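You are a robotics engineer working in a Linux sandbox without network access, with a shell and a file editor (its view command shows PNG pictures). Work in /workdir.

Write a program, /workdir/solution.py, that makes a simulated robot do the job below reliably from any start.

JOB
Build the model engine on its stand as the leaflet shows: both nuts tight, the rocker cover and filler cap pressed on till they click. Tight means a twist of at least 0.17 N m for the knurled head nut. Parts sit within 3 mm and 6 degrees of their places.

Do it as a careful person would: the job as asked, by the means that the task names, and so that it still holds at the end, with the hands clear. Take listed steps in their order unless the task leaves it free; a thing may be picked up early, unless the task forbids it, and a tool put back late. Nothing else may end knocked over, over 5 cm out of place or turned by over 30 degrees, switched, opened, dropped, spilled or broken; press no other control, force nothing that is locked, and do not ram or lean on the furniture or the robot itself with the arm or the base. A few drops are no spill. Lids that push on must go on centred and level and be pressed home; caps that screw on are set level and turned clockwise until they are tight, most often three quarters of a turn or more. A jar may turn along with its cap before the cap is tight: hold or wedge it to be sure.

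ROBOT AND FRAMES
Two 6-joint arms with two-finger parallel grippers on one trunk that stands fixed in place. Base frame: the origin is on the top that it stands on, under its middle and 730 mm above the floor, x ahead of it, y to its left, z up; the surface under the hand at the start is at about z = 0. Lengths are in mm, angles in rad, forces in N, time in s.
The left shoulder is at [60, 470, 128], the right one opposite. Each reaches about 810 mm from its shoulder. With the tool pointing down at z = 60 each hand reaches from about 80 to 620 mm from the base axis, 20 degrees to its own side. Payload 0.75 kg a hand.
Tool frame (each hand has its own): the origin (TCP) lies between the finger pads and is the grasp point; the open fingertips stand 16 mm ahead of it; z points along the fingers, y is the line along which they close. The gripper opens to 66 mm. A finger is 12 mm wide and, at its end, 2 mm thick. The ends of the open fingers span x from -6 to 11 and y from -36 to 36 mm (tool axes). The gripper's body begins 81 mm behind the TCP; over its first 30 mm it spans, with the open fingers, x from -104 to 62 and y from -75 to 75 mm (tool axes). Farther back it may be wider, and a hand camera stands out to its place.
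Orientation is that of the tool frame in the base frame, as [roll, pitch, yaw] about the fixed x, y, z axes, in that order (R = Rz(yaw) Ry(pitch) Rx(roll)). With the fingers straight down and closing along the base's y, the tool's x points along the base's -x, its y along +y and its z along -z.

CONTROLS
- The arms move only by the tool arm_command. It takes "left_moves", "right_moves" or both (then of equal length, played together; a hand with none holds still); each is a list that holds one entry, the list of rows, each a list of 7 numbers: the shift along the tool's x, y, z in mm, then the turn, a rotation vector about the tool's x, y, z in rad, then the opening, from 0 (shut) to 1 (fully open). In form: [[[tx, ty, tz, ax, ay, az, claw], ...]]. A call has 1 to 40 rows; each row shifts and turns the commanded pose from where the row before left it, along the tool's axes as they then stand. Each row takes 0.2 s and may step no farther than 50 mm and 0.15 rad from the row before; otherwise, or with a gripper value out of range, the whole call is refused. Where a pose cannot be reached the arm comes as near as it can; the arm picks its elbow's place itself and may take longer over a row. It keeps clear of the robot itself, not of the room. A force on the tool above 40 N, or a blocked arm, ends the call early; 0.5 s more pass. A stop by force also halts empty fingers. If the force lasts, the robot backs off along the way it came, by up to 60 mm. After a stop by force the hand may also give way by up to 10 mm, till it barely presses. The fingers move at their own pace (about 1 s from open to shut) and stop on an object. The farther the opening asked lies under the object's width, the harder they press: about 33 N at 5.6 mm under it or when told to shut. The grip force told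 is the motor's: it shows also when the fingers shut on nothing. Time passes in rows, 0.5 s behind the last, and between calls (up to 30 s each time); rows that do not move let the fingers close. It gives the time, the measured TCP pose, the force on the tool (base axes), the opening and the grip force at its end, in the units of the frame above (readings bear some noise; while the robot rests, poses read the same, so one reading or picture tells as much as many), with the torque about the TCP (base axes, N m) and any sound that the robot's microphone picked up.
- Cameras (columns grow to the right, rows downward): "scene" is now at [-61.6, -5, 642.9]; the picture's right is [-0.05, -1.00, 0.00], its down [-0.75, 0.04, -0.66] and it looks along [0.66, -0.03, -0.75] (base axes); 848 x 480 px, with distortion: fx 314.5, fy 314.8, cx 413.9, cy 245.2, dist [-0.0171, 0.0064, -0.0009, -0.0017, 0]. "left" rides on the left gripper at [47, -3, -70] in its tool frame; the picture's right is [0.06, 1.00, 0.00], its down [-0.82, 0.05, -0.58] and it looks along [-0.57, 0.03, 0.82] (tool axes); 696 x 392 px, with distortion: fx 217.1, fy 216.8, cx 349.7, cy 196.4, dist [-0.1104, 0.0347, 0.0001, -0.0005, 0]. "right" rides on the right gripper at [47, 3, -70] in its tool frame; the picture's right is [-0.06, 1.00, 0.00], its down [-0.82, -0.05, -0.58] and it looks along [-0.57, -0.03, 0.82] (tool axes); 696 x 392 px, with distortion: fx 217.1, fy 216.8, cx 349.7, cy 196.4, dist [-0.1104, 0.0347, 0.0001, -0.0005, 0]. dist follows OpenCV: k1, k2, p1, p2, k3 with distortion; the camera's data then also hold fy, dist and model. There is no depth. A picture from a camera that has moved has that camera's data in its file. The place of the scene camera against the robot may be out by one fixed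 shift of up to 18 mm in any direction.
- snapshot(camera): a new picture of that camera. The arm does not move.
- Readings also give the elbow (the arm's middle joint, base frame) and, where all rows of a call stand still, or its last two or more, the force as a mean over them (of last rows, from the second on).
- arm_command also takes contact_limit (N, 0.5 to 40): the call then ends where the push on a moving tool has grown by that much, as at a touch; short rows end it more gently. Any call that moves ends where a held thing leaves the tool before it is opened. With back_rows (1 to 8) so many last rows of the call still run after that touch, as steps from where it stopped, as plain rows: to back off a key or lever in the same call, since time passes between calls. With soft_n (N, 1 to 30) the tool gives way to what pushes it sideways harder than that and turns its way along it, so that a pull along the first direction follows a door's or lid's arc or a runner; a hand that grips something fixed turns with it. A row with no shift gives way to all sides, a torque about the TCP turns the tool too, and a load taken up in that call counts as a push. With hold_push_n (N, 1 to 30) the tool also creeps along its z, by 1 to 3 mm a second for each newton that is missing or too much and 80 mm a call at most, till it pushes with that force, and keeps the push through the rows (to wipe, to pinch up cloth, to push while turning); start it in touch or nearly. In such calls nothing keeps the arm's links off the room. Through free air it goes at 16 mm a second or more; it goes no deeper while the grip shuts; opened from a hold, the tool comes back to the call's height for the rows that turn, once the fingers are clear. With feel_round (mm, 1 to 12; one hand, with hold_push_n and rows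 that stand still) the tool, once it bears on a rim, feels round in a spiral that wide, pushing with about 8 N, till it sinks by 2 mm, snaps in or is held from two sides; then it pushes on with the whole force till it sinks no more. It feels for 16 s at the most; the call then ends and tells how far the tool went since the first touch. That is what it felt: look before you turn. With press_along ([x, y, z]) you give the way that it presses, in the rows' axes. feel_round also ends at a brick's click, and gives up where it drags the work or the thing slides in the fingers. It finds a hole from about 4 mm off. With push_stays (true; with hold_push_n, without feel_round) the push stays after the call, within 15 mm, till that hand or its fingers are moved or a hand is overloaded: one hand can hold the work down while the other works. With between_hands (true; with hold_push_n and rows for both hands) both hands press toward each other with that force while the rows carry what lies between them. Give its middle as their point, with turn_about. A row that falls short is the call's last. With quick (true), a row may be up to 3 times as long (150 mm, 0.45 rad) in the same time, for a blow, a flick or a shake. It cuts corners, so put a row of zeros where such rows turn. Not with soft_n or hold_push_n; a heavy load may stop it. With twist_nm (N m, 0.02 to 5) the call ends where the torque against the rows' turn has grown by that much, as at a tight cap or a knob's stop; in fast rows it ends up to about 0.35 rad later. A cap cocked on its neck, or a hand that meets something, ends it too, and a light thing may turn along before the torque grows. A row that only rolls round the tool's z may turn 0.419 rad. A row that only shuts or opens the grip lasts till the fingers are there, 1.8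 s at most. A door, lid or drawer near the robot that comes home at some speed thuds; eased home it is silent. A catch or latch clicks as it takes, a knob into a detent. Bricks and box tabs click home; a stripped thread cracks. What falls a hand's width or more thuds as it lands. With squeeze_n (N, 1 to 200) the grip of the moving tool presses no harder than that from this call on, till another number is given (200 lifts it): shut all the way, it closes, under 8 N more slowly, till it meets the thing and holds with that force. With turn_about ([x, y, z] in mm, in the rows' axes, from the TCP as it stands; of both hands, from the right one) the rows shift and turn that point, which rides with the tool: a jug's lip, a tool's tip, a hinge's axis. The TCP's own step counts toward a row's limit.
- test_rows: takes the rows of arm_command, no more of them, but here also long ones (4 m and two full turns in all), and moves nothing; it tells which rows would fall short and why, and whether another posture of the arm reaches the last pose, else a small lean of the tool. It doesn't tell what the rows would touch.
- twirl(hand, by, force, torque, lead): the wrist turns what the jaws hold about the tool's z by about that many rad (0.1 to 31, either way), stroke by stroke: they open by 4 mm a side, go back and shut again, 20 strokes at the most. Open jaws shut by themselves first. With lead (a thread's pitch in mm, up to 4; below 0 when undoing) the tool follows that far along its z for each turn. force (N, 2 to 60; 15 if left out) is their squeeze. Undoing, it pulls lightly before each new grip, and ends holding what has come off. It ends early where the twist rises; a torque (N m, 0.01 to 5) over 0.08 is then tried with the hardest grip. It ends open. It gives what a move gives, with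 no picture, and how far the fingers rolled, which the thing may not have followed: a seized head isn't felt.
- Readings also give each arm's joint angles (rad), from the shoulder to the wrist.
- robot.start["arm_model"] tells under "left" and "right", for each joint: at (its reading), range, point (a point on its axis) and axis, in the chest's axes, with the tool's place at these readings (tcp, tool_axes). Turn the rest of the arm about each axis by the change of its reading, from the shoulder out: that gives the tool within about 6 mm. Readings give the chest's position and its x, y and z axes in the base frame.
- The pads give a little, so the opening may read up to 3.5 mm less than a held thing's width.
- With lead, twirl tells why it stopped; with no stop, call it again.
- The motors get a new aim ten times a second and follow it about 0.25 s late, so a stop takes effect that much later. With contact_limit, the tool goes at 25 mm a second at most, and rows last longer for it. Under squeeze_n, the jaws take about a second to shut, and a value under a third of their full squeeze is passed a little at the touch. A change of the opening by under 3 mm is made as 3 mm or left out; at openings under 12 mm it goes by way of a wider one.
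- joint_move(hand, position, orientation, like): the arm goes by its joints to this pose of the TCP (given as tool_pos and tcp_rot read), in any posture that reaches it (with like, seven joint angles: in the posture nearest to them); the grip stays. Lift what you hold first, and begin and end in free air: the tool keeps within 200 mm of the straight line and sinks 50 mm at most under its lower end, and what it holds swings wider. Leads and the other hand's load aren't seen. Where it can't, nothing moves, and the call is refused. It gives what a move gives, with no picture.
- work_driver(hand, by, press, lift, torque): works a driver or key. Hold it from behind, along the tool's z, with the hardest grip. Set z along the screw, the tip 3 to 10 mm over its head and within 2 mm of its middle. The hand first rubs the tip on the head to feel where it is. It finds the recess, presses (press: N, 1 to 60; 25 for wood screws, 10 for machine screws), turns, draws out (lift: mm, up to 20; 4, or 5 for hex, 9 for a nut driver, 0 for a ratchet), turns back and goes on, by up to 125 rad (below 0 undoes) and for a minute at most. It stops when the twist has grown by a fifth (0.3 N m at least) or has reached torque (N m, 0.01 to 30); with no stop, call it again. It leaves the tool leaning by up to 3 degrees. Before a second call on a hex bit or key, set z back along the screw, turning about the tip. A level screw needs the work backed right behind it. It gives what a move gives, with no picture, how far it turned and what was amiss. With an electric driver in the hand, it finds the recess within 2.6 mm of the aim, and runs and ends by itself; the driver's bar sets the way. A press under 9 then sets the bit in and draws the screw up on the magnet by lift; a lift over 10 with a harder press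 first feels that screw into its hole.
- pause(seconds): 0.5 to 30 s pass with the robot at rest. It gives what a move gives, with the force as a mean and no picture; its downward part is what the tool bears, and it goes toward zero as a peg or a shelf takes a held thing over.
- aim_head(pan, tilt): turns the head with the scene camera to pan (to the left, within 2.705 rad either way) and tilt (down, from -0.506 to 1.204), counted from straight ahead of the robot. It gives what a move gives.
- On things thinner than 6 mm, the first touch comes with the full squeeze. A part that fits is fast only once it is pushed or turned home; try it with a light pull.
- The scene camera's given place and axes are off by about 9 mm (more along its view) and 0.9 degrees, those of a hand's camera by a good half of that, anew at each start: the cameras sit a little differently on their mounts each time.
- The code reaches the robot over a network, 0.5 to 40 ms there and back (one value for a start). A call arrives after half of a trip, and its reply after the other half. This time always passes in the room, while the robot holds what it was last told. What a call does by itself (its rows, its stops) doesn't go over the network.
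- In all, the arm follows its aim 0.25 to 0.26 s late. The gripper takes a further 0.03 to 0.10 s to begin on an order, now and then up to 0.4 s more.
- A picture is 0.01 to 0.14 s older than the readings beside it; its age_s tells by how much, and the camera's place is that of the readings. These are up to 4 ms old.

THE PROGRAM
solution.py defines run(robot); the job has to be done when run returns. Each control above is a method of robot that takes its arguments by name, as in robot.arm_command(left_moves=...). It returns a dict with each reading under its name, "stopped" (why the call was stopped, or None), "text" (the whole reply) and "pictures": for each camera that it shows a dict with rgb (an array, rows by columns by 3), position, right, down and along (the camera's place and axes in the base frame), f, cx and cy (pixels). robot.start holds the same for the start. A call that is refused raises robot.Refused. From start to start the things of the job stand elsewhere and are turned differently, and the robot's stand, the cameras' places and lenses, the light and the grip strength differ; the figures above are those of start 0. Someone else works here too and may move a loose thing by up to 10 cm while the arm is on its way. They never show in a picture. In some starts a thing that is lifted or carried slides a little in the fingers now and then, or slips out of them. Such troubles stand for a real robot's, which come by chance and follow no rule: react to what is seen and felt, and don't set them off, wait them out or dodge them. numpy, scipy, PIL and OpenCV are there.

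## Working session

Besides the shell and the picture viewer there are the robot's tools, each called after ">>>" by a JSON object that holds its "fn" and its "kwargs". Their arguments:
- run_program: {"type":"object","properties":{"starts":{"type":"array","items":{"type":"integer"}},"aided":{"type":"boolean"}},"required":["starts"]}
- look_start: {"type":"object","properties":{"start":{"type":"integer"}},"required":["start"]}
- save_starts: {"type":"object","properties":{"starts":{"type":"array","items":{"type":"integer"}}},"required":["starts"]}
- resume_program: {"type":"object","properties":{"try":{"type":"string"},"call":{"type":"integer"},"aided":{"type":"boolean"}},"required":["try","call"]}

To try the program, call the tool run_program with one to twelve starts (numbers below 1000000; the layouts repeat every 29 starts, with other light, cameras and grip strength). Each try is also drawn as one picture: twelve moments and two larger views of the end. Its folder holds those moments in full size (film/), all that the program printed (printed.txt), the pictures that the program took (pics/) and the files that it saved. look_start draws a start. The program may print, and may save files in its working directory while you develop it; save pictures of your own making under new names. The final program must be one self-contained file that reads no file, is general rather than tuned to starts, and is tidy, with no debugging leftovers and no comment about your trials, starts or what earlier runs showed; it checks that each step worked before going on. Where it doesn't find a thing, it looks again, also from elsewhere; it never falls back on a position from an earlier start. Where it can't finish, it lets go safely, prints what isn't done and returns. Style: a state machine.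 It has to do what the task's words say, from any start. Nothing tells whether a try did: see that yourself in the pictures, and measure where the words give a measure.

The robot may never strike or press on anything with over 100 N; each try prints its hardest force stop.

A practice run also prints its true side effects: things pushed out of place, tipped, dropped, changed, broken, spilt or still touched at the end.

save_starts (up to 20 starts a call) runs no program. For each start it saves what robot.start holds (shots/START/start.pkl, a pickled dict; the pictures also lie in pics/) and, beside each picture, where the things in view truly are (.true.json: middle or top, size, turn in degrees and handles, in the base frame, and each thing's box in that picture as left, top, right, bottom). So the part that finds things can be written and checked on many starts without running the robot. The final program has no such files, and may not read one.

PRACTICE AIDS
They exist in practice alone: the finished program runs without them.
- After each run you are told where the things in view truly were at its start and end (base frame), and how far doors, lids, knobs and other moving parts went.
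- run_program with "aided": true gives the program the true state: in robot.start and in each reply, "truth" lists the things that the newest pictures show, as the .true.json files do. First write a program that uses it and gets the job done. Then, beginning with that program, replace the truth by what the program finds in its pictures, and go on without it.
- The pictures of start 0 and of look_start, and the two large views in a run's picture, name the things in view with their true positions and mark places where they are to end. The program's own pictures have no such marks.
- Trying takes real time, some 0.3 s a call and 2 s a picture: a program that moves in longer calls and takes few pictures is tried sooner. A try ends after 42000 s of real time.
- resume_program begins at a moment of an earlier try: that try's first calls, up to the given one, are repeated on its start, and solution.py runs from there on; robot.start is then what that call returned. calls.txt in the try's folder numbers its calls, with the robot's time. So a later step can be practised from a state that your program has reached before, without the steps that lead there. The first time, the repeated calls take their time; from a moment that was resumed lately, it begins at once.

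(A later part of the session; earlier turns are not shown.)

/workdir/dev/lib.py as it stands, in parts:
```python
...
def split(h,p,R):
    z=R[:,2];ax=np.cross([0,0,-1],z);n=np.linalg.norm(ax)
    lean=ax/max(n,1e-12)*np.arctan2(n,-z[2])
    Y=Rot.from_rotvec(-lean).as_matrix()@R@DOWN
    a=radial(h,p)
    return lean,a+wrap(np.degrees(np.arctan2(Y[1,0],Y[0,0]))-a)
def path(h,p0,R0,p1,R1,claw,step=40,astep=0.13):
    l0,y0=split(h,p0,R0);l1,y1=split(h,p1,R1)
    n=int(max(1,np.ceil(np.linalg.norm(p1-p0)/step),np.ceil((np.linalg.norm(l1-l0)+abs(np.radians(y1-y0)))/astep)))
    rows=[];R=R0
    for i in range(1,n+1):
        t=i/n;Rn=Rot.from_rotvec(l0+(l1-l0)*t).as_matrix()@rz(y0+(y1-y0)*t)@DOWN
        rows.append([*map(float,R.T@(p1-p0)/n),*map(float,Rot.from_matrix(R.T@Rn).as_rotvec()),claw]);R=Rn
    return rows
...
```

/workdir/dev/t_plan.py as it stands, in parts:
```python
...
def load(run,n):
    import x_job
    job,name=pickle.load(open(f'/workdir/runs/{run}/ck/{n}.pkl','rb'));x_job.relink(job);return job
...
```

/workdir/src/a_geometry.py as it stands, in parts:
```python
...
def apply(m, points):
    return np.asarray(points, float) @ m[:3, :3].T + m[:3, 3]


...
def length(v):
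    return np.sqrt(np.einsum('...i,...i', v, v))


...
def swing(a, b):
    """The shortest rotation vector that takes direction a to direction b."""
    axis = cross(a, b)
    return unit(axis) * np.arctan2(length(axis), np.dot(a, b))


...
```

```bash
cd /workdir; cat dev/runs.py; cat > dev/slides.py <<'E'
import sys;sys.path[:0]=['/workdir/dev','/workdir/src']
import pickle,glob,numpy as np
from m_job import *
np.set_printoptions(suppress=True,precision=1)
K={k.name:k for k in KINDS}
for f in sorted(sum([glob.glob(f'/workdir/runs/{p}*/rec.pkl') for p in sys.argv[1:]],[])):
    calls,views=pickle.load(open(f,'rb'));V={v[0]:v for v in views};shut={};last={};o=[];holds=0
    for n,name,k,r,t,dt in calls:
        for s in('left','right'):
            if name=='arm_command' and s+'_moves' in k:
                shut[s]=k[s+'_moves'][0][-1][6]==0
                if not shut[s] and last.pop(s,None): holds+=1
        if n in V and shut.get(V[n][1]) and V[n][2]:
            nm,rel,good=V[n][2][0][0],V[n][2][0][5],V[n][2][0][6];s=V[n][1]
            if nm in K and good:
                if s in last and last[s][0]==nm:
                    a=last[s][1];d=apply(rel,K[nm].pinch*Z)-apply(a,K[nm].pinch*Z);g=length(swing(a[:3,2],rel[:3,2]))/DEG
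                    if length(d)>2.2 or g>3.5: o.append(f'[{n}]{nm[-6:]} {length(d):.1f}mm {g:.0f}d')
                last[s]=(nm,rel)
    print(f.split('/')[-2],holds,*o)
E
python3 dev/slides.py 019 02
```

```text
import glob,pickle,json,cv2,numpy as np,os
def rundir(r): return f'/workdir/runs/{r}' if os.path.isdir(f'/workdir/runs/{r}') else sorted(glob.glob(f'/workdir/runs/{r}*'))[-1]
class Run:
    def __init__(s,r):
        s.d=rundir(r);s.calls,s.views=pickle.load(open(s.d+'/rec.pkl','rb'));s.by={c[0]:c for c in s.calls}
        fs=sorted(glob.glob(s.d+'/pics/*.png'),key=lambda f:int(os.path.basename(f).split('_')[0]));sn=[c[0] for c in s.calls if c[1]=='snapshot'];s.files=dict(zip(sn,fs[len(fs)-len(sn):]))
    def pic(s,n):
        d=json.load(open(s.files[n][:-3]+'json'));d['rgb']=cv2.imread(s.files[n])[...,::-1].copy();return d
019_start14 4
019_start26 4
020_start23 8 [446]gasket 2.4mm 5d [467]gasket 2.1mm 4d [566]gasket 0.6mm 7d
020_start26 12 [366]gasket 0.3mm 6d
021_start26 1 [510]nut 0.6mm 15d
023_start25 11 [78]diator 7.4mm 0d [133]block 2.3mm 0d
023_start26 15
025_start1 0
025_start11 1 [82]piston 8.2mm 6d [84]piston 2.8mm 2d
025_start20 1
025_start22 1
026_start1 0
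027_start30 2 [109]piston 2.7mm 2d
027_start31 3 [182]nut 2.1mm 11d [184]nut 1.3mm 14d
027_start36 1
027_start41 2 [164]piston 2.8mm 2d
027_start49 2 [217] stack 2.2mm 1d [219] stack 16.5mm 18d
027_start50 1
028_start42 15
028_start47 16
```

```bash
cd /workdir && ls && wc -l src/*.py && cat solution.py && cat dev/build.py && ls runs | tail -20
```

```text
dev
pics
runs
shots
solution.py
src
src_023
start0
   100 src/a_geometry.py
   128 src/b_shape.py
   393 src/c_kit.py
    51 src/d_linkage.py
   166 src/e_belief.py
   189 src/f_picture.py
   177 src/g_arm.py
   148 src/h_world.py
   216 src/i_finding.py
   357 src/j_plan.py
   153 src/k_scout.py
   356 src/l_handling.py
   184 src/m_job.py
  2618 total
import sys; sys.path[:0]=['/workdir/dev']
import harness,x_job
x_job.STOP[0]=lambda job,name: job.setbacks>=3
def run(robot): harness.main(robot,x_job.body)
# build.py [debug] : concatenates the modules into /workdir/solution.py (or argv[2])
import glob,re,sys,ast
debug=len(sys.argv)>1 and sys.argv[1]=='debug';parts=[]
for f in sorted(glob.glob('/workdir/src/?_*.py')):
    L=[l for l in open(f).read().split('\n') if not re.match(r'from [a-z]_\w+ import \*',l) and (debug or not l.endswith('# DEBUG'))]
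    parts.append('\n'.join(L).strip('\n'))
s='\n\n\n'.join(parts)+'\n';out=sys.argv[2] if len(sys.argv)>2 else '/workdir/solution.py';open(out,'w').write(s)
t=ast.parse(s);names=re.findall(r'\w+',s)
defs=[n.name for n in ast.walk(t) if isinstance(n,(ast.FunctionDef,ast.ClassDef))]+[x.id for n in t.body if isinstance(n,ast.Assign) for g in n.targets for x in ast.walk(g) if isinstance(x,ast.Name)]
print('lines',s.count('\n'),'unused',[d for d in defs if names.count(d)<2 and d!='__init__'],'long',[i+1 for i,l in enumerate(s.split('\n')) if len(l)>120])
import builtins,symtable
g={};exec(compile(s,out,'exec'),g)
def walk(tb):
    for y in tb.get_symbols():
        if y.is_global() and y.is_referenced() and y.get_name() not in g and not hasattr(builtins,y.get_name()): print('UNDEFINED',tb.get_name(),y.get_name())
    for c in tb.get_children(): walk(c)
walk(symtable.symtable(s,out,'exec'))
019_start26
020_start23
020_start26
021_start26
023_start25
023_start26
024_start2
025_start1
025_start11
025_start20
025_start22
026_start1
027_start30
027_start31
027_start36
027_start41
027_start49
027_start50
028_start42
028_start47
```

```bash
cd /workdir && cat src/l_handling.py
```

```text
from k_scout import *
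# ----------------------------------------------------------------------------
# Handling one part
# ----------------------------------------------------------------------------

SLID = spread(3, 6)
TIGHT, TIGHT_ENOUGH = 0.25, 0.21  # N m: the 0.17 that are asked for, with margins for the reading


class Setback(Exception):
    """A step did not work out."""


class Handling:
    OFFSETS, MOST_TRIES = lattice(*[np.arange(-4, 4.1, 0.25)] * 2, [0]), 10

    def __init__(self, world, move, seat):
        self.world, self.move, self.arm, self.part, self.kind = world, move, move.arm, move.part, move.part.kind
        self.host, self.spot = world.named(self.kind.host or 'stand'), pose(seat)
        self.pinch, self.idle_twists = np.eye(4), [0.07]

    @property
    def seat(self):
        return self.host.world @ self.spot

    def jolted(self):
        """The stand is light, and any touch may have moved it."""
        self.world.stand.loosen(spread((0.7, 0.7, 0.05), (0.05, 0.05, 0.4)))

    def rise(self, by):
        here = self.arm.tool.world
        self.arm.go(lifted(self.arm, here, here[2, 3] + by), 12, 1)

    def grip_pose(self):
        tool = self.kind.most_like(self.part.world, self.move.start) @ self.move.grasp.tool
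        tips = apply(tool, np.vstack([hand_points(self.kind.width), hand_points(opening_for(self.kind))]))
        return pose(max((self.world.floor_at(tips) + 1.5 - tips[:, 2]).max(), 0) * Z) @ tool

    def reach(self):
        """Brings the open hand over the part, and tells whether it still lies there."""
        arm, part = self.arm, self.part
        park(self.world, arm)
        arm.opening, planned = opening_for(self.kind), self.grip_pose()
        clear = max(self.kind.height - self.kind.lowest, 18)
        fly(self.world, arm, lifted(arm, pose((clear + 35) * Z) @ planned))
        leeway = ROLLED if self.kind.ways == ROUND else SHIFTED
        seen = self.world.look(arm, (part, leeway)).shows(part)
        if length((self.grip_pose() - planned)[:3, 3]) > 15:
            return False
        arm.go(lifted(arm, pose((clear + (8 if seen else 20)) * Z) @ self.grip_pose()), still=1)
        part.found = self.world.look(arm, (part, leeway)).shows(part)
        return part.found and length((self.grip_pose() - planned)[:3, 3]) < 15

    def take(self):
        arm, part, kind = self.arm, self.part, self.kind
        arm.go(pose(8 * Z) @ self.grip_pose(), 10, 1)
        self.world.look(arm, (part, ROLLED / 2))
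        goal = self.grip_pose()
        arm.go(goal, 4)
        for _ in range(3):
            miss = (arm.tool.world - goal)[:3, 3]
            if length(miss[:2]) < 1.8 and abs(miss[2]) < 2:
                break
            arm.come_down(goal)
        ideal = inverse(goal) @ part.world
        arm.jaws(0, kind.squeeze)
        if not -4.5 < arm.width - kind.width < 2.5:
            arm.jaws(opening_for(kind))
            self.rise(40)
            part.found = False
            raise Setback(f'the fingers did not close on the {kind.name}')
        part.hand_to(arm.tool)
        self.pinch, arm.heard = inverse(part.local) @ pose(12 * Z), ''
        part.loosen(spread((0.7, 1.5, 0.5), (1, 1, 1.5)), self.pinch)
        part.oversize.loosen(0.5)
        part.pin(arm.tool, ideal, spread((50, 0.2, 50), (1, 90, 0.4)), self.pinch)
        self.world.look(arm, (part, spread(2, 4)))
        if kind is not STAND:
            self.rise(35)
            self.watch()

    def watch(self, *others):
        """Sees whether the part is still in the hand, and how it sits there."""
        if self.arm.width < self.kind.width - 7:
            raise Setback(f'the {self.kind.name} slipped out of the fingers')
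        self.part.loosen(spread((0.2, 0.03, 0.2), (0.1, 0.5, 0.05)), self.pinch)
        return self.world.look(self.arm, (self.part, SLID), *others)

    def sink(self, point, height, target, most=0, stride=12):
        """Takes a point of the tool down till a height has fallen to a target, and pushes harder where held back."""
        arm, down, force = self.arm, -self.seat[:3, 2], 0
        while height() > target and force <= most and not self.clicked:
            before = height()
            step = np.clip(before - target + 2, 3, min(stride, 6) if force else stride)
            arm.push(pose(step * down) @ arm.tool.world, force * down, point)
            print(f'      sink {step:.1f} F{force} -> {height():.1f}', self.miss()[0], arm.force)  # DEBUG
            if before - height() < 0.35 * step:
                force += 5
        return height()

    def lower(self, target, most=0, stride=12):
        return self.sink(self.part.local[:3, 3], self.height, target, most, stride)

    @property
    def clicked(self):
        return self.kind.clicks and 'snap' in self.arm.heard

    def release(self, parent, opening):
        self.part.hand_to(parent)
        self.arm.jaws(opening)

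    def set_down(self):
        arm, part, move = self.arm, self.part, self.move
        goal = self.kind.most_like(move.goal, move.goal @ move.grasp.tool @ part.local)
        fly(self.world, arm, lifted(arm, pose(22 * Z) @ goal @ inverse(part.local)))
        self.watch()
        arm.go(pose(5 * Z) @ goal @ inverse(part.local), 6)
        self.sink(NIL, lambda: part.world[2, 3] - goal[2, 3], -1, stride=4)
        self.release(GROUND, opening_for(self.kind))
        lying = tilt_of(goal) > 45 * DEG
        settled = pose(NIL, rot(swing(part.world[:3, 2], unit(part.world[:3, 2] * (1, 1, 0)) if lying else Z))) @ part.world
        settled[:3, 3] = *part.world[:2, 3], goal[2, 3] if lying else BOARD_TOP
        part.put(GROUND, settled, spread(0.4, 0.3))
        part.loosen(NUDGED, part.level)
        self.rise(45)
        part.found = self.world.look(arm, (part, 2 * ROLLED)).shows(part)

    def drag(self):
        """Slides the stand along the board, as it is too heavy to lift."""
        arm, stand, force = self.arm, self.part, 3
        for _ in range(10):
            goal = self.move.goal @ inverse(stand.local)
            way = (goal - arm.tool.world)[:3, 3] * (1, 1, 0)
            if length(way) < 6 or force > 15:
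                break
            arm.push(blend(arm.tool.world, goal, min(20 / length(way), 1)), force * unit(way), TIP * Z)
            print(f'      drag F{force}', way, (goal - arm.tool.world)[:3, 3], arm.force)  # DEBUG
            force += 3 * (length((goal - arm.tool.world)[:2, 3]) > length(way) - 4)
        self.release(GROUND, WIDEST)
        stand.loosen(spread((4, 4, 1), (0.7, 0.7, 2)))
        self.rise(60)
        stand.found = self.world.look(arm, (stand, SHIFTED)).shows(stand)

    def height(self):
        return (inverse(self.seat) @ self.part.world)[2, 3]

    def over_seat(self, height):
        """The tool's pose that holds the part at a height over its seat."""
        planned = self.move.goal @ self.move.grasp.tool @ self.part.local
        return self.kind.most_like(self.seat, planned) @ pose(height * Z) @ inverse(self.part.local)

    def miss(self):
        """How far the part's underside is off to the side of its seat, and by how much it is turned."""
        ideal = self.kind.most_like(self.seat, self.part.world) @ pose(self.height() * Z)
        return (self.part.world - ideal)[:3, 3], rotvec(self.part.world[:3, :3] @ ideal[:3, :3].T)[2]

    def watch_seat(self):
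        return self.watch((self.world.stand, NUDGED), (self.host, None))

    def carry(self):
        """Brings the part over its seat, and finds that with the hand's camera."""
        arm, world, depth = self.arm, self.world, self.kind.depth
        fly(world, arm, lifted(arm, self.over_seat(depth + 30)))
        if not any(map(self.watch_seat().shows, (world.stand, self.host))):
            if not any(world.look(eye, (world.stand, SHIFTED)).shows(world.stand) for eye in (None, arm)):
                raise Setback('the stand is not where it was')
            fly(world, arm, lifted(arm, self.over_seat(depth + 30)))
            self.watch_seat()
        if self.kind.size > 60:
            for side in (-55, 55):
                arm.go(lifted(arm, pose(side * self.seat[:3, 1]) @ self.over_seat(depth + 22)), still=1)
                self.watch_seat()
            arm.go(lifted(arm, self.over_seat(depth + 22)))
        arm.go(self.over_seat(depth + 12), 10, 1)
        self.watch_seat()
        if self.kind.size > 60:
            world.look(None, (self.part, None))

    def align(self, offset):
        """Holds the part just over its seat, so far off to the side."""
        for attempt in range(6):
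            self.arm.come_down(pose(offset) @ self.over_seat(self.kind.depth + 5))
            self.watch_seat()
            aside, twist = self.miss()
            print('   align', offset, aside, round(twist / DEG, 1), round(self.height() - self.kind.depth, 1))  # DEBUG
            if length(aside - offset) + 0.7 * self.kind.size * abs(twist) < 0.8 + 0.15 * attempt:
                break

    def learn_from_rim(self):
        """A part that has met the rim of its seat shows at what height it truly is."""
        self.watch_seat()
        print('   rim', round(self.height() - self.kind.depth, 1), self.miss()[0], end='')  # DEBUG
        if -2 < self.height() - self.kind.depth < 5:
            self.part.oversize.loosen()
            relative = pose((self.kind.depth - self.height()) * Z) @ inverse(self.host.world) @ self.part.world
            self.part.pin(self.host, relative, spread((50, 50, 0.5), 90))
        print(' ->', round(self.height() - self.kind.depth, 1), self.miss()[0], round(100 * self.part.oversize.share, 1))  # DEBUG

    def slide_in(self, force):
        """Lets the part down onto its seat and presses it home, and tells whether it went all the way."""
        kind = self.kind
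        if self.lower(kind.depth - 4, force) > kind.depth - 4 and not kind.clicks:
            return False
        if kind.rest:
            self.lower(kind.rest + 1.5, kind.force + 5)
        elif length(self.miss()[0]) < 5 and (kind.clicks or 1.5 < self.lower(-3, 5) < 12):
            self.lower(-3, 25, 5)
        self.jolted()
        self.watch_seat()
        print('   end', round(self.height(), 1), self.miss()[0], round(100 * self.part.oversize.share, 1))  # DEBUG
        return self.clicked if kind.clicks else self.height() < kind.rest + 4 and length(self.miss()[0]) < 4.5

    def insert(self):
        """Tries the likeliest place for the seat that it has not yet tried, till the part goes in."""
        chance = (1 + (length(self.OFFSETS) / 1.2) ** 2) ** -2
        for attempt in range(self.MOST_TRIES):
            self.align(self.OFFSETS[chance.argmax()])
            chance *= 1 - 0.85 * np.exp(-(length(self.OFFSETS - self.miss()[0]) / 1.1) ** 2)
            if self.slide_in(min(5 + 5 * attempt, self.kind.force)):
                self.release(self.host, self.kind.width + 8)
                resting = self.kind.most_like(self.spot, self.part.local)
                self.part.put(self.host, resting, spread((0.4, 0.4, 0.2 + self.kind.rest / 3), 0.4))
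                return
            self.jolted()
            self.learn_from_rim()
            self.rise(self.kind.depth + 10 - self.height())
            self.watch_seat()
        raise Setback(f'the {self.kind.name} would not go onto its seat')

    def in_place(self):
        """A gasket may still hang on the studs, as the head takes it down."""
        off = twist_of(inverse(self.spot) @ self.kind.most_like(self.part.local, self.spot))
        print('   seated', self.part.found, off * (1, 1, 1, 57, 57, 57))  # DEBUG
        if self.kind.name == 'gasket':
            return length(off[:2]) < 3 and off[2] < self.kind.depth - 8
        return length(off[:3]) < 4 and length(off[3:]) < 7 * DEG

    def look_at_seat(self):
        """Looks for the part on its seat, from other sides too where it is not seen in place."""
        world, part = self.world, self.part
        focus, eyes, seen = ((world.stand, NUDGED), (part, spread((2, 2, 4), 4))), [], False
        self.rise(45)
        self.jolted()
        view = world.look(self.arm, *focus)
        while view:
            print('   share', round(view.fits[part].share, 2))  # DEBUG
            seen |= view.shows(part)
            eyes.append(view.camera.world[:3, 3])
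            if (seen and self.in_place()) or len(eyes) == 3:
                break
            view = visit(world, apply(part.world, part.kind.height * Z), *focus, lowest=60, unlike=eyes, subject=part)
        return seen

    def write_off(self):
        """Gives up a part that has left the fingers as lost, unless it has come down on its seat."""
        part, kind = self.part, self.kind
        over_seat = self.move.mounts and length(self.miss()[0]) < 5
        if over_seat:
            part.put(self.host, kind.most_like(self.spot, inverse(self.host.world) @ part.world),
                     spread((0.7, 0.7, 1 + kind.rest / 2), 1))
            part.mounted = True
        part.found = over_seat and self.look_at_seat()
        part.mounted = part.found and not kind.clicks
        if not part.mounted:
            part.hand_to(GROUND)

    def push_piston(self):
        """Pushes the piston down its bore with one fingertip, and tells whether it is down."""
        world, kind, bore = self.world, self.kind, self.spot[0, 3]
        self.rise(45)
        arm, axes, tip = piston_push(world, self.host.world @ pose((bore, 0, self.host.kind.height)))
        if not arm:
            raise Setback('no finger can reach into the bore')
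        self.arm, arm.opening, self.spot = arm, WIDEST, pose((bore, 0, BORES[bore]))

        def over(height):
            return pose(apply(self.host.world, (bore, 0, self.host.kind.height + height)) - axes @ tip, axes)

        park(world, arm)
        fly(world, arm, lifted(arm, over(kind.rest + 30)))
        world.look(arm, (world.stand, NUDGED), (self.host, None))
        for _ in range(4):
            arm.come_down(goal := over(kind.rest + 3))
            if length((arm.tool.world - goal)[:2, 3]) < 1.3:
                break
        self.jolted()
        self.part.put(self.host, self.spot, spread((0.4, 0.4, 1.5), 0.4))
        return self.sink(tip, lambda: apply(inverse(self.seat) @ arm.tool.world, tip)[2] - kind.height, 1.2, 20) < 3

    def round_nut(self, higher=0):
        heading = bearing((inverse(self.seat) @ self.arm.tool.world)[:3, 1]) - np.pi / 2
        return pose(higher * Z) @ over_nut(self.seat, heading)

    def face_nut(self):
        """Brings the hand that reaches it best upright over the nut."""
        self.rise(25)
        self.arm = min(self.world.arms, key=lambda arm: turning_strain(arm, self.seat) - 0.3 * (arm is self.arm))
        self.arm.opening = opening_for(self.kind)
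        park(self.world, self.arm)
        fly(self.world, self.arm, lifted(self.arm, pose(25 * Z) @ over_nut(self.seat, outward(self.arm, self.seat))))

    def clear_roll(self, first):
        """The first angle of the last joint at which the open fingers pass beside the valve gear."""
        closing = bearing((inverse(self.seat) @ self.arm.tool.world)[:3, 1]) + self.arm.motors[5]
        return next(roll for roll in first + np.arange(0, np.pi, 0.05) if abs(np.sin(closing - roll)) > 0.75)

    def take_nut(self, first, squeeze):
        """Turns the open hand back well above the valve gear, lowers it round the nut and closes it."""
        arm = self.arm
        for higher in (14, 18, 22):
            arm.go(self.round_nut(higher), 6)
            if free := (arm.tool.world - self.round_nut())[2, 3] > 8:
                break
        arm.opening = opening_for(self.kind)
        if not free or arm.roll(self.clear_roll(first)):
            raise Setback('the hand did not come free of the nut')
        self.jolted()
        self.part.loosen(spread((0, 0, 0.6), 0))
        self.world.look(arm, (self.world.stand, NUDGED), (self.part, None))
        for attempt in range(6):
            arm.come_down(goal := self.round_nut())
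            miss = (arm.tool.world - goal)[:3, 3]
            print('      nut miss', miss, self.part.local[:3, 3], arm.force[2])  # DEBUG
            if length(miss[:2]) < 1.3 + 0.25 * attempt and -3.5 < miss[2] < 1.7 + 0.15 * attempt:
                break
        else:
            raise Setback('the fingers did not get round the nut')
        arm.jaws(0, squeeze)
        if arm.width < self.kind.width - 6:
            raise Setback('the fingers did not close on the nut')

    def stroke(self, slowly):
        """Runs the nut down by most of a turn in a light grip, and tells whether it met resistance."""
        self.take_nut(-2.8, 8)
        stopped = self.arm.roll(2.8, 0.17 if slowly else 0.41, twist_nm=0.07)
        print('   stroke', round(self.arm.motors[5], 2), self.arm.moment[2], self.arm.width, (inverse(self.seat) @ self.arm.tool.world)[:3, 3])  # DEBUG
        if not stopped:
            self.idle_twists.append(self.arm.moment[2])
        self.arm.jaws(self.kind.width + 8)
        return bool(stopped) or self.idle_twists[-1] > np.median(self.idle_twists) + 0.08

    def tighten(self):
        """Turns the nut in small steps in the hardest grip, and tells whether it got tight."""
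        self.take_nut(-2.4, 200)
        arm, twists, last = self.arm, [0.0], self.arm.aim[5] + 2.5
        arm.push(arm.tool.world, -8 * self.seat[:3, 2], TIP * Z)
        while arm.aim[5] < last and np.mean(twists[-2:]) < TIGHT and twists[-1] > max(twists) - 0.15:
            if arm.roll(arm.aim[5] + np.clip(1.2 * (TIGHT - twists[-1]), 0.05, 0.3)):
                break
            twists.append(float(arm.moment[2] - np.median(self.idle_twists)))
            if twists[-1] > TIGHT / 2:
                last = min(last, arm.aim[5] + 0.7)
        print('   tighten', np.round(twists, 2).tolist())  # DEBUG
        arm.roll(arm.aim[5] - 0.03)
        arm.jaws(self.kind.width + 8)
        return np.mean(sorted(twists)[-2:]) >= TIGHT_ENOUGH
```

```bash
cd /workdir && cat src/m_job.py
```

```text
from l_handling import *
# ----------------------------------------------------------------------------
# The job, as a state machine: each state does one thing and names the next
# ----------------------------------------------------------------------------


class Job:
    MOST_SETBACKS, MOST_MOVES, MOST_PLACES, MOST_STROKES = 5, 10, 45, 16

    def __init__(self, robot):
        self.robot, self.world = robot, World(robot)
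        self.scout = Scout(self.world)
        self.steps = [(kind, seat) for kind in KINDS for seat in kind.seats]
        self.handling, self.trouble = None, ''
        self.setbacks = self.moves = self.drags = self.strokes = 0

    def run(self, state):
        while state:
            try:
                state = state()
            except (Setback, Stopped, self.robot.Refused) as trouble:
                print('Setback:', trouble)
                self.trouble, self.setbacks = str(trouble), self.setbacks + 1
                if state == self.finish:
                    break
                state = self.recover if self.setbacks <= self.MOST_SETBACKS else self.finish
        if self.steps:
            print(f'Given up ({self.trouble}). Not done:', ', '.join(kind.name for kind, _ in self.steps))
        else:
            print('The engine is built.')

    def give_up(self, trouble):
        self.trouble = trouble
        return self.finish

    def survey(self):
        for arm in self.world.arms:
            arm.take_aim(arm.linkage.angles(PARKED[arm.side]))
        for pan in (0.0, 0.25, -0.25):
            self.scout.survey(pan)
            if self.world.stand.found and self.world.named('radiator').found:
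                break
        return self.calibrate if self.world.stand.found else self.give_up('the stand was not found')

    def calibrate(self):
        for arm in self.world.arms:
            if not arm.calibrated:
                park(self.world, arm)
                if self.scout.calibrate(arm) < 4:
                    raise Setback(f'the {arm.side} camera did not see the parts')
                arm.calibrated = True
        return self.search

    def search(self):
        if self.scout.missing(large=True):
            park(self.world)
            self.scout.survey(0.15 * (self.setbacks % 3 - 1))
        if not self.world.stand.found:
            raise Setback('the stand was not found')
        self.scout.search(self.MOST_PLACES)
        if not self.loose_parts():
            raise Setback(f'no {self.steps[0][0].name} was found')
        return self.choose

    def loose_parts(self):
        return [part for part in self.world.present() if part.kind is self.steps[0][0] and not part.mounted]

    def choose(self):
        if not self.steps:
            return self.finish
        world, (kind, seat) = self.world, self.steps[0]
        if not self.loose_parts() or not world.stand.found:
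            return self.search
        self.moves += 1
        if self.moves > self.MOST_MOVES:
            return self.give_up(f'the {kind.name} could not be brought to its place')
        move = StandPlanner(world).next_move(0.8 + 0.1 * self.drags) if kind is KINDS[0] else Move()
        if not move.arm:
            place = world.named(kind.host).world @ pose(seat)
            for part in sorted(self.loose_parts(), key=lambda part: (round(tilt_of(part.world)), part.middle[0])):
                move = Planner(world, part, place).next_move()
                if move.arm:
                    break
            else:
                return self.give_up(f'the {kind.name} is out of reach')
        self.handling, self.strokes = Handling(world, move, seat), 0
        return self.pick

    def pick(self):
        handling = self.handling
        if not handling.reach():
            return self.choose if handling.part.found else self.search
        handling.take()
        if handling.kind is STAND:
            return self.drag
        return self.insert if handling.move.mounts else self.set_down

    def drag(self):
        self.drags += 1
        self.handling.drag()
        return self.choose

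    def set_down(self):
        self.handling.set_down()
        return self.choose if self.handling.part.found else self.search

    def insert(self):
        self.handling.carry()
        self.handling.insert()
        self.handling.part.mounted = True
        return self.fasten()

    def fasten(self):
        return {'piston': self.push, 'nut': self.screw}.get(self.handling.kind.name, self.check)

    def push(self):
        if not self.handling.push_piston():
            raise Setback('the piston stuck in its bore')
        return self.check

    def screw(self):
        self.strokes += 1
        if self.strokes == 1:
            self.handling.face_nut()
        if self.strokes > self.MOST_STROKES:
            return self.give_up('the nut did not get tight')
        return self.tighten if self.handling.stroke(slowly=self.strokes > 5) or self.strokes > 9 else self.screw

    def tighten(self):
        return self.check if self.handling.tighten() else self.screw

    def check(self):
        """Sees that the part sits in its place; one that went home but does not show is sought on the table."""
        handling, part = self.handling, self.handling.part
        if not handling.look_at_seat():
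            part.found = False
            self.scout.search(5)
            if not part.mounted:
                raise Setback(f'the {part.name} fell off its seat')
            print(f'The {part.name} was felt to go home and is not on the table, but does not show on its seat.')
        elif not handling.in_place():
            part.hand_to(GROUND)
            part.mounted = False
            raise Setback(f'the {part.name} is not home')
        part.found = True
        self.steps.pop(0)
        self.handling, self.setbacks, self.moves = None, 0, 0
        return self.choose

    def recover(self):
        """Frees the hands after a setback, and takes the job up again where it stands."""
        if not all(arm.calibrated for arm in self.world.arms):
            return self.calibrate if self.world.stand.found else self.survey
        handling = self.handling
        if handling is None:
            return self.search
        arm, part = handling.arm, handling.part
        arm.read(self.robot.pause(seconds=1.0))
        if part.held and part.kind is not STAND and arm.width > part.kind.width - 7:
            handling.rise(15)
            return self.insert if handling.move.mounts else self.set_down
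        arm.jaws(max(arm.opening, part.kind.width + 8))
        if part.held:
            handling.write_off()
        if part.mounted:
            return self.fasten()
        handling.rise(30)
        return self.choose if part.found else self.search

    def finish(self):
        """Puts down what is still in a hand, and takes the hands clear."""
        handling = self.handling
        if handling and handling.part.held and handling.kind is STAND:
            handling.release(GROUND, WIDEST)
        elif handling and handling.part.held:
            handling.move = replace(handling.move, goal=handling.move.start)
            handling.set_down()
        if self.world.board.found:
            park(self.world)


def run(robot):
    job = Job(robot)
    job.run(job.survey)
```

```bash
cd /workdir && cat src/a_geometry.py src/d_linkage.py src/g_arm.py
```

```text
import re
from dataclasses import dataclass, replace
from functools import cache, cached_property
from itertools import product

import cv2
import numpy as np
from scipy.spatial.transform import Rotation

# ----------------------------------------------------------------------------
# Poses: 4 x 4 matrices, in mm
# ----------------------------------------------------------------------------

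DEG = np.pi / 180
X, Y, Z = np.eye(3)
NIL = np.zeros(3)
DOWN = np.diag([-1.0, 1.0, -1.0])


def rot(vector):
    return cv2.Rodrigues(np.array(vector, float))[0]


def rotvec(matrix):
    return Rotation.from_matrix(matrix).as_rotvec()


def pose(place=NIL, axes=np.eye(3)):
    m = np.eye(4)
    m[:3, :3], m[:3, 3] = axes, place
    return m


def inverse(m):
    return pose(-m[:3, :3].T @ m[:3, 3], m[:3, :3].T)


def apply(m, points):
    return np.asarray(points, float) @ m[:3, :3].T + m[:3, 3]


def nudge(twist):
    """The pose for a shift and a rotation vector."""
    return pose(twist[:3], rot(twist[3:]))


def twist_of(m):
    return np.r_[m[:3, 3], rotvec(m[:3, :3])]


def adjoint(m):
    """Carries a small twist from the inner frame of a pose to its outer frame."""
    a = np.zeros((6, 6))
    a[:3, :3] = a[3:, 3:] = m[:3, :3]
    a[:3, 3:] = cross(m[:3, 3], m[:3, :3].T).T
    return a


def cross(a, b):
    return a[..., [1, 2, 0]] * b[..., [2, 0, 1]] - a[..., [2, 0, 1]] * b[..., [1, 2, 0]]


def length(v):
    return np.sqrt(np.einsum('...i,...i', v, v))


def unit(v):
    return v / (length(v)[..., None] + 1e-12)


def bearing(v):
    return np.arctan2(v[1], v[0])


def swing(a, b):
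    """The shortest rotation vector that takes direction a to direction b."""
    axis = cross(a, b)
    return unit(axis) * np.arctan2(length(axis), np.dot(a, b))


def lattice(*levels):
    return np.stack(np.meshgrid(*levels, indexing='ij'), -1).reshape(-1, len(levels))


def ring(count):
    angles = np.arange(count) * 2 * np.pi / count
    return np.c_[np.cos(angles), np.sin(angles), np.zeros(count)]


def spin(angle):
    return pose(NIL, rot(angle * Z))


def blend(a, b, share):
    """The pose that far along the straight way from a to b."""
    return a @ nudge(share * twist_of(inverse(a) @ b))


def tilt_of(m):
    return np.arccos(np.clip(m[2, 2], -1, 1))
from c_kit import *
# ----------------------------------------------------------------------------
# Arm kinematics
# ----------------------------------------------------------------------------

FLANGE = rot(-90 * DEG * Y) @ DOWN


class Linkage:
    """Waist, shoulder, elbow and a roll-pitch-roll wrist; all angles are zero with the arm straight up."""

    def __init__(self, model, chest):
        points = np.array(model['point']) + chest
        self.shoulder = points[1]
        self.links = length(np.diff([points[1], points[3], points[5], model['tcp'] + chest], axis=0))

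    def chain(self, q):
        """The tool's pose, and a point on each joint's axis with that axis."""
        waist = rot(q[0] * Z)
        fore = waist @ rot((q[1] + q[2] - np.pi / 2) * Y)
        rolled = fore @ rot(q[3] * X)
        hand = rolled @ rot(q[4] * Y) @ rot(q[5] * X)
        elbow = self.shoulder + self.links[0] * waist @ (np.sin(q[1]), 0, np.cos(q[1]))
        wrist = elbow + self.links[1] * fore[:, 0]
        tool = pose(wrist + self.links[2] * hand[:, 0], hand @ FLANGE)
        return (tool, np.array([self.shoulder, self.shoulder, elbow, wrist, wrist, wrist]),
                np.array([Z, waist[:, 1], waist[:, 1], fore[:, 0], rolled[:, 1], hand[:, 0]]))

    def tool(self, q):
        return self.chain(q)[0]

    def jacobian(self, q):
        """The tool's twist in its own frame for a turn of each joint."""
        tool, points, axes = self.chain(q)
        return np.hstack([cross(axes, tool[:3, 3] - points) @ tool[:3, :3], axes @ tool[:3, :3]]).T

    def levers(self, q):
        """The hand's lever for gravity about each joint, in units of the forearm's length."""
        tool, points, axes = self.chain(q)
        return (cross(apply(tool, -110 * Z) - points, -Z) * axes).sum(1) / self.links[1]

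    def angles(self, tool):
        """The joint angles for a pose; the elbow is straight where it is out of reach."""
        upper, fore, hand = self.links
        wrist = apply(tool, -hand * Z) - self.shoulder
        elbow = np.arccos(np.clip((wrist @ wrist - upper ** 2 - fore ** 2) / (2 * upper * fore), -1, 1))
        shoulder = (np.arctan2(length(wrist[:2]), wrist[2])
                    - np.arctan2(fore * np.sin(elbow), upper + fore * np.cos(elbow)))
        m = (rot(bearing(wrist) * Z) @ rot((shoulder + elbow - np.pi / 2) * Y)).T @ tool[:3, :3] @ FLANGE.T
        return np.array([bearing(wrist), shoulder, elbow, np.arctan2(m[1, 0], -m[2, 0]),
                         np.arccos(np.clip(m[0, 0], -1, 1)), np.arctan2(m[0, 1], m[0, 2])])
from f_picture import *
# ----------------------------------------------------------------------------
# One arm: moving it in spite of friction, and what it feels
# ----------------------------------------------------------------------------


def camera_pose(data):
    axes = Rotation.from_matrix(np.array([data['right'], data['down'], data['along']]).T).as_matrix()
    return pose(data['position'], axes)


class Stopped(Exception):
    """A move ended early, or did not get where it should."""


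class Arm:
    STIFFNESS = np.array([70, 250, 215, 80, 75, 12]) * 1e3
    BAND, BAND_PER_LEVER = np.array([3, 4, 7, 3, 1.5, 4.5]) / 1e3, np.array([0, 6, 0, 0, 0, 0]) / 1e3
    DROOP_PER_LEVER = np.array([0, -11, -11, 0, 0, 0]) / 1e3
    LEAST_RUN = np.array([8, 0, 0, 12, 12, 16]) / 1e3
    WRIST_REACH, ELBOW_ASIDE, TOUCH = 601.0, 545.0, 6.0

    def __init__(self, robot, side, belief):
        start = robot.start
        self.robot, self.side = robot, side
        self.linkage = Linkage(start['arm_model'][side], np.array(start['chest position']))
        self.tool = TrueTool(belief, self.linkage)
        self.heard = ''
        self.read(start)
        self.mount = inverse(self.reading) @ camera_pose(start['pictures'][side])
        self.camera = Frame(belief, self.tool, self.mount, spread((3, 3, 7), 0.35))
        self.aim, self.aim_known = self.motors, False
        self.bias = np.zeros(6)
        self.opening, self.calibrated = WIDEST, False

    def read(self, reply):
        self.reply = reply
        self.stands_at(pose(reply[self.side + '_tool_pos'],
                            Rotation.from_euler('xyz', reply[self.side + '_tcp_rot']).as_matrix()))
        self.width = reply[self.side + '_width']
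        self.force, self.moment = (np.array(reply[self.side + name]) for name in ('_wrist_force', '_moment'))
        self.heard += str(reply.get('heard') or '')

    def stands_at(self, reading):
        self.reading, self.motors = reading, self.linkage.angles(reading)
        self.tool.moved_to(self.motors)

    def strain(self, world):
        """How near a pose lies to the arm's limits: 0 when easy, over 1 when out of reach."""
        q = self.tool.motors_for(world)
        stretch = length(apply(world, -self.linkage.links[2] * Z) - self.linkage.shoulder)
        elbow = self.linkage.shoulder[1] + self.linkage.links[0] * np.sin(q[1]) * np.sin(q[0])
        room = ((self.WRIST_REACH - stretch) / 25, (self.ELBOW_ASIDE + elbow) / 30, (2.75 - q[2]) / 0.3,
                (2.0 - abs(q[3])) / 0.5, (2.15 - q[4]) / 0.05, (q[4] - 0.2) / 0.3, (2.95 - abs(q[5])) / 0.4)
        return max(0.0, 1 - min(room))

    def may_go(self, world):
        """Asks the robot about a pose near the arm's foot or the camera's mast, as it keeps clear of them by itself."""
        points = apply(world, hand_points(WIDEST))
        to_foot, to_mast = self.linkage.shoulder * (1, 1, 0.1) - points, points * (-1, -1, 0)
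        to_body = min(np.vstack([to_foot[length(to_foot).argmin()], to_mast[length(to_mast).argmin()]]), key=length)
        if length(to_body) > 150 or length(to_foot).min() < 105:
            return length(to_body) > 150
        goal = self.tool.motors_for(pose(4 * unit(to_body)) @ world)
        way = [self.linkage.tool(q) for q in np.linspace(self.aim, goal, 10)]
        rows = [twist_of(inverse(a) @ b).tolist() + [self.claw] for a, b in zip(way, way[1:])]
        verdict = self.robot.test_rows(**{self.side + '_moves': [rows]})['text']
        return not re.search(rf'short: row [\d, ]*{len(rows)} ', verdict)

    def friction(self, q):
        """The middle and half the width of the band in which the aim may lead a joint without moving it."""
        levers = self.linkage.levers(q)
        return self.bias + self.DROOP_PER_LEVER * levers, self.BAND + self.BAND_PER_LEVER * np.abs(levers)

    def take_aim(self, aim):
        """Sets the aim outright, after a control that has moved it by itself."""
        tool = self.linkage.tool(aim)
        try:
            self.read(self.robot.joint_move(hand=self.side, position=tool[:3, 3].tolist(),
                                            orientation=Rotation.from_matrix(tool[:3, :3]).as_euler('xyz').tolist()))
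            self.aim, self.aim_known = aim, not self.reply['stopped']
        except self.robot.Refused:
            self.aim_known = False
        if not self.aim_known:
            self.aim = self.motors

    @property
    def claw(self):
        return float(np.clip(self.opening / WIDEST, 0, 1))

    def play(self, rows, **how):
        """Runs rows, and tells why they were stopped."""
        for first in range(0, len(rows), 40):
            self.read(self.robot.arm_command(**{self.side + '_moves': [rows[first:first + 40]]}, **how))
            if self.reply['stopped']:
                self.aim, self.aim_known = self.motors, False
                break
        return self.reply['stopped']

    def rows_to(self, aims):
        rows = []
        for aim in aims:
            a, b = self.linkage.tool(self.aim), self.linkage.tool(aim)
            step = twist_of(inverse(a) @ b)
            count = int(max(length(step[:3]) / 48, length(step[3:]) / 0.145)) + 1
            way = [blend(a, b, i / count) for i in range(count + 1)]
            rows += [twist_of(inverse(c) @ d).tolist() + [self.claw] for c, d in zip(way, way[1:])]
            self.aim = aim
        return rows

    def send(self, aims, still=0):
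        if self.play(self.rows_to(aims + aims[-1:] * still)):
            raise Stopped(self.reply['stopped'])

    def aims_for(self, way):
        """Aims that lead each joint along a way of motor angles by as much as its friction takes."""
        if not self.aim_known:
            self.take_aim(self.motors + self.friction(self.motors)[0])
        lead, last, aims = 0, self.motors, []
        for q in way:
            middle, band = self.friction(q)
            lead, last = np.clip(lead + (q - last) / 0.0015, -1, 1), q
            aims.append(q + middle + lead * band)
        return aims

    def follow(self, way, still=0):
        """Moves through free air, and learns from where the joints come to rest."""
        before = way[-2] if len(way) > 1 else self.motors
        self.send(self.aims_for(way), still)
        if length(self.linkage.tool(way[-1])[:3, 3] - self.reading[:3, 3]) > 18:
            self.aim, self.aim_known = self.motors, False
            raise Stopped('the arm fell short')
        if self.force[2] > self.TOUCH:
            return
        middle, band = self.friction(self.motors)
        lead = self.aim - self.motors - middle
        moved = np.abs(way[-1] - before) > 0.002
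        self.bias += np.where(moved, 0.6 * (lead - band * np.sign(way[-1] - before)), lead - np.clip(lead, -band, band))
        self.bias = np.clip(self.bias, -0.025, 0.025)

    def straight_way(self, goal, stride):
        here = self.tool.world
        step = twist_of(inverse(here) @ goal)
        count = int(max(length(step[:3]) / stride, length(step[3:]) / 0.1) * 1.5) + 1
        return [self.tool.motors_for(blend(here, goal, s))
                for s in np.sin(np.linspace(0, np.pi / 2, count + 1)[1:]) ** 2]

    def go(self, goal, stride=25.0, still=0):
        self.follow(self.straight_way(goal, stride), still)

    def come_down(self, goal):
        """Comes to a pose afresh from above, each joint from the same side, as friction allows no small step."""
        q = self.tool.motors_for(goal)
        away = self.tool.motors_for(pose(11 * Z) @ goal) - q
        away += np.where(away < -0.004, -1, 1) * np.maximum(self.LEAST_RUN - np.abs(away), 0)
        self.follow([q + share * away for share in (1, 1, 1, 0.65, 0.3, 0)])

    def push(self, goal, force=NIL, point=NIL):
        """Goes towards a pose as far as it can, with so much more lead as a force at a point of the tool takes."""
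        force = self.tool.world[:3, :3].T @ force
        lead = self.linkage.jacobian(self.motors).T @ np.r_[force, cross(point, force)] / self.STIFFNESS
        self.send([aim + lead for aim in self.aims_for(self.straight_way(goal, 6))], 1)

    def jaws(self, opening, squeeze=200):
        """Lets the arm go slack, and then moves the fingers."""
        rows = self.rows_to(self.aims_for([self.motors]))
        self.opening = opening
        if self.play(rows + [[0.0] * 6 + [self.claw]], squeeze_n=squeeze):
            raise Stopped(self.reply['stopped'])

    def roll(self, angle, pace=0.41, **how):
        """Turns the hand about its own axis to an angle of the last joint, and tells why it was stopped."""
        self.aims_for([])
        by = float(angle - self.aim[5])
        count = int(abs(by) / pace) + 1
        self.aim = np.r_[self.aim[:5], angle]
        return self.play([[0.0] * 5 + [by / count, self.claw]] * count, **how)
```

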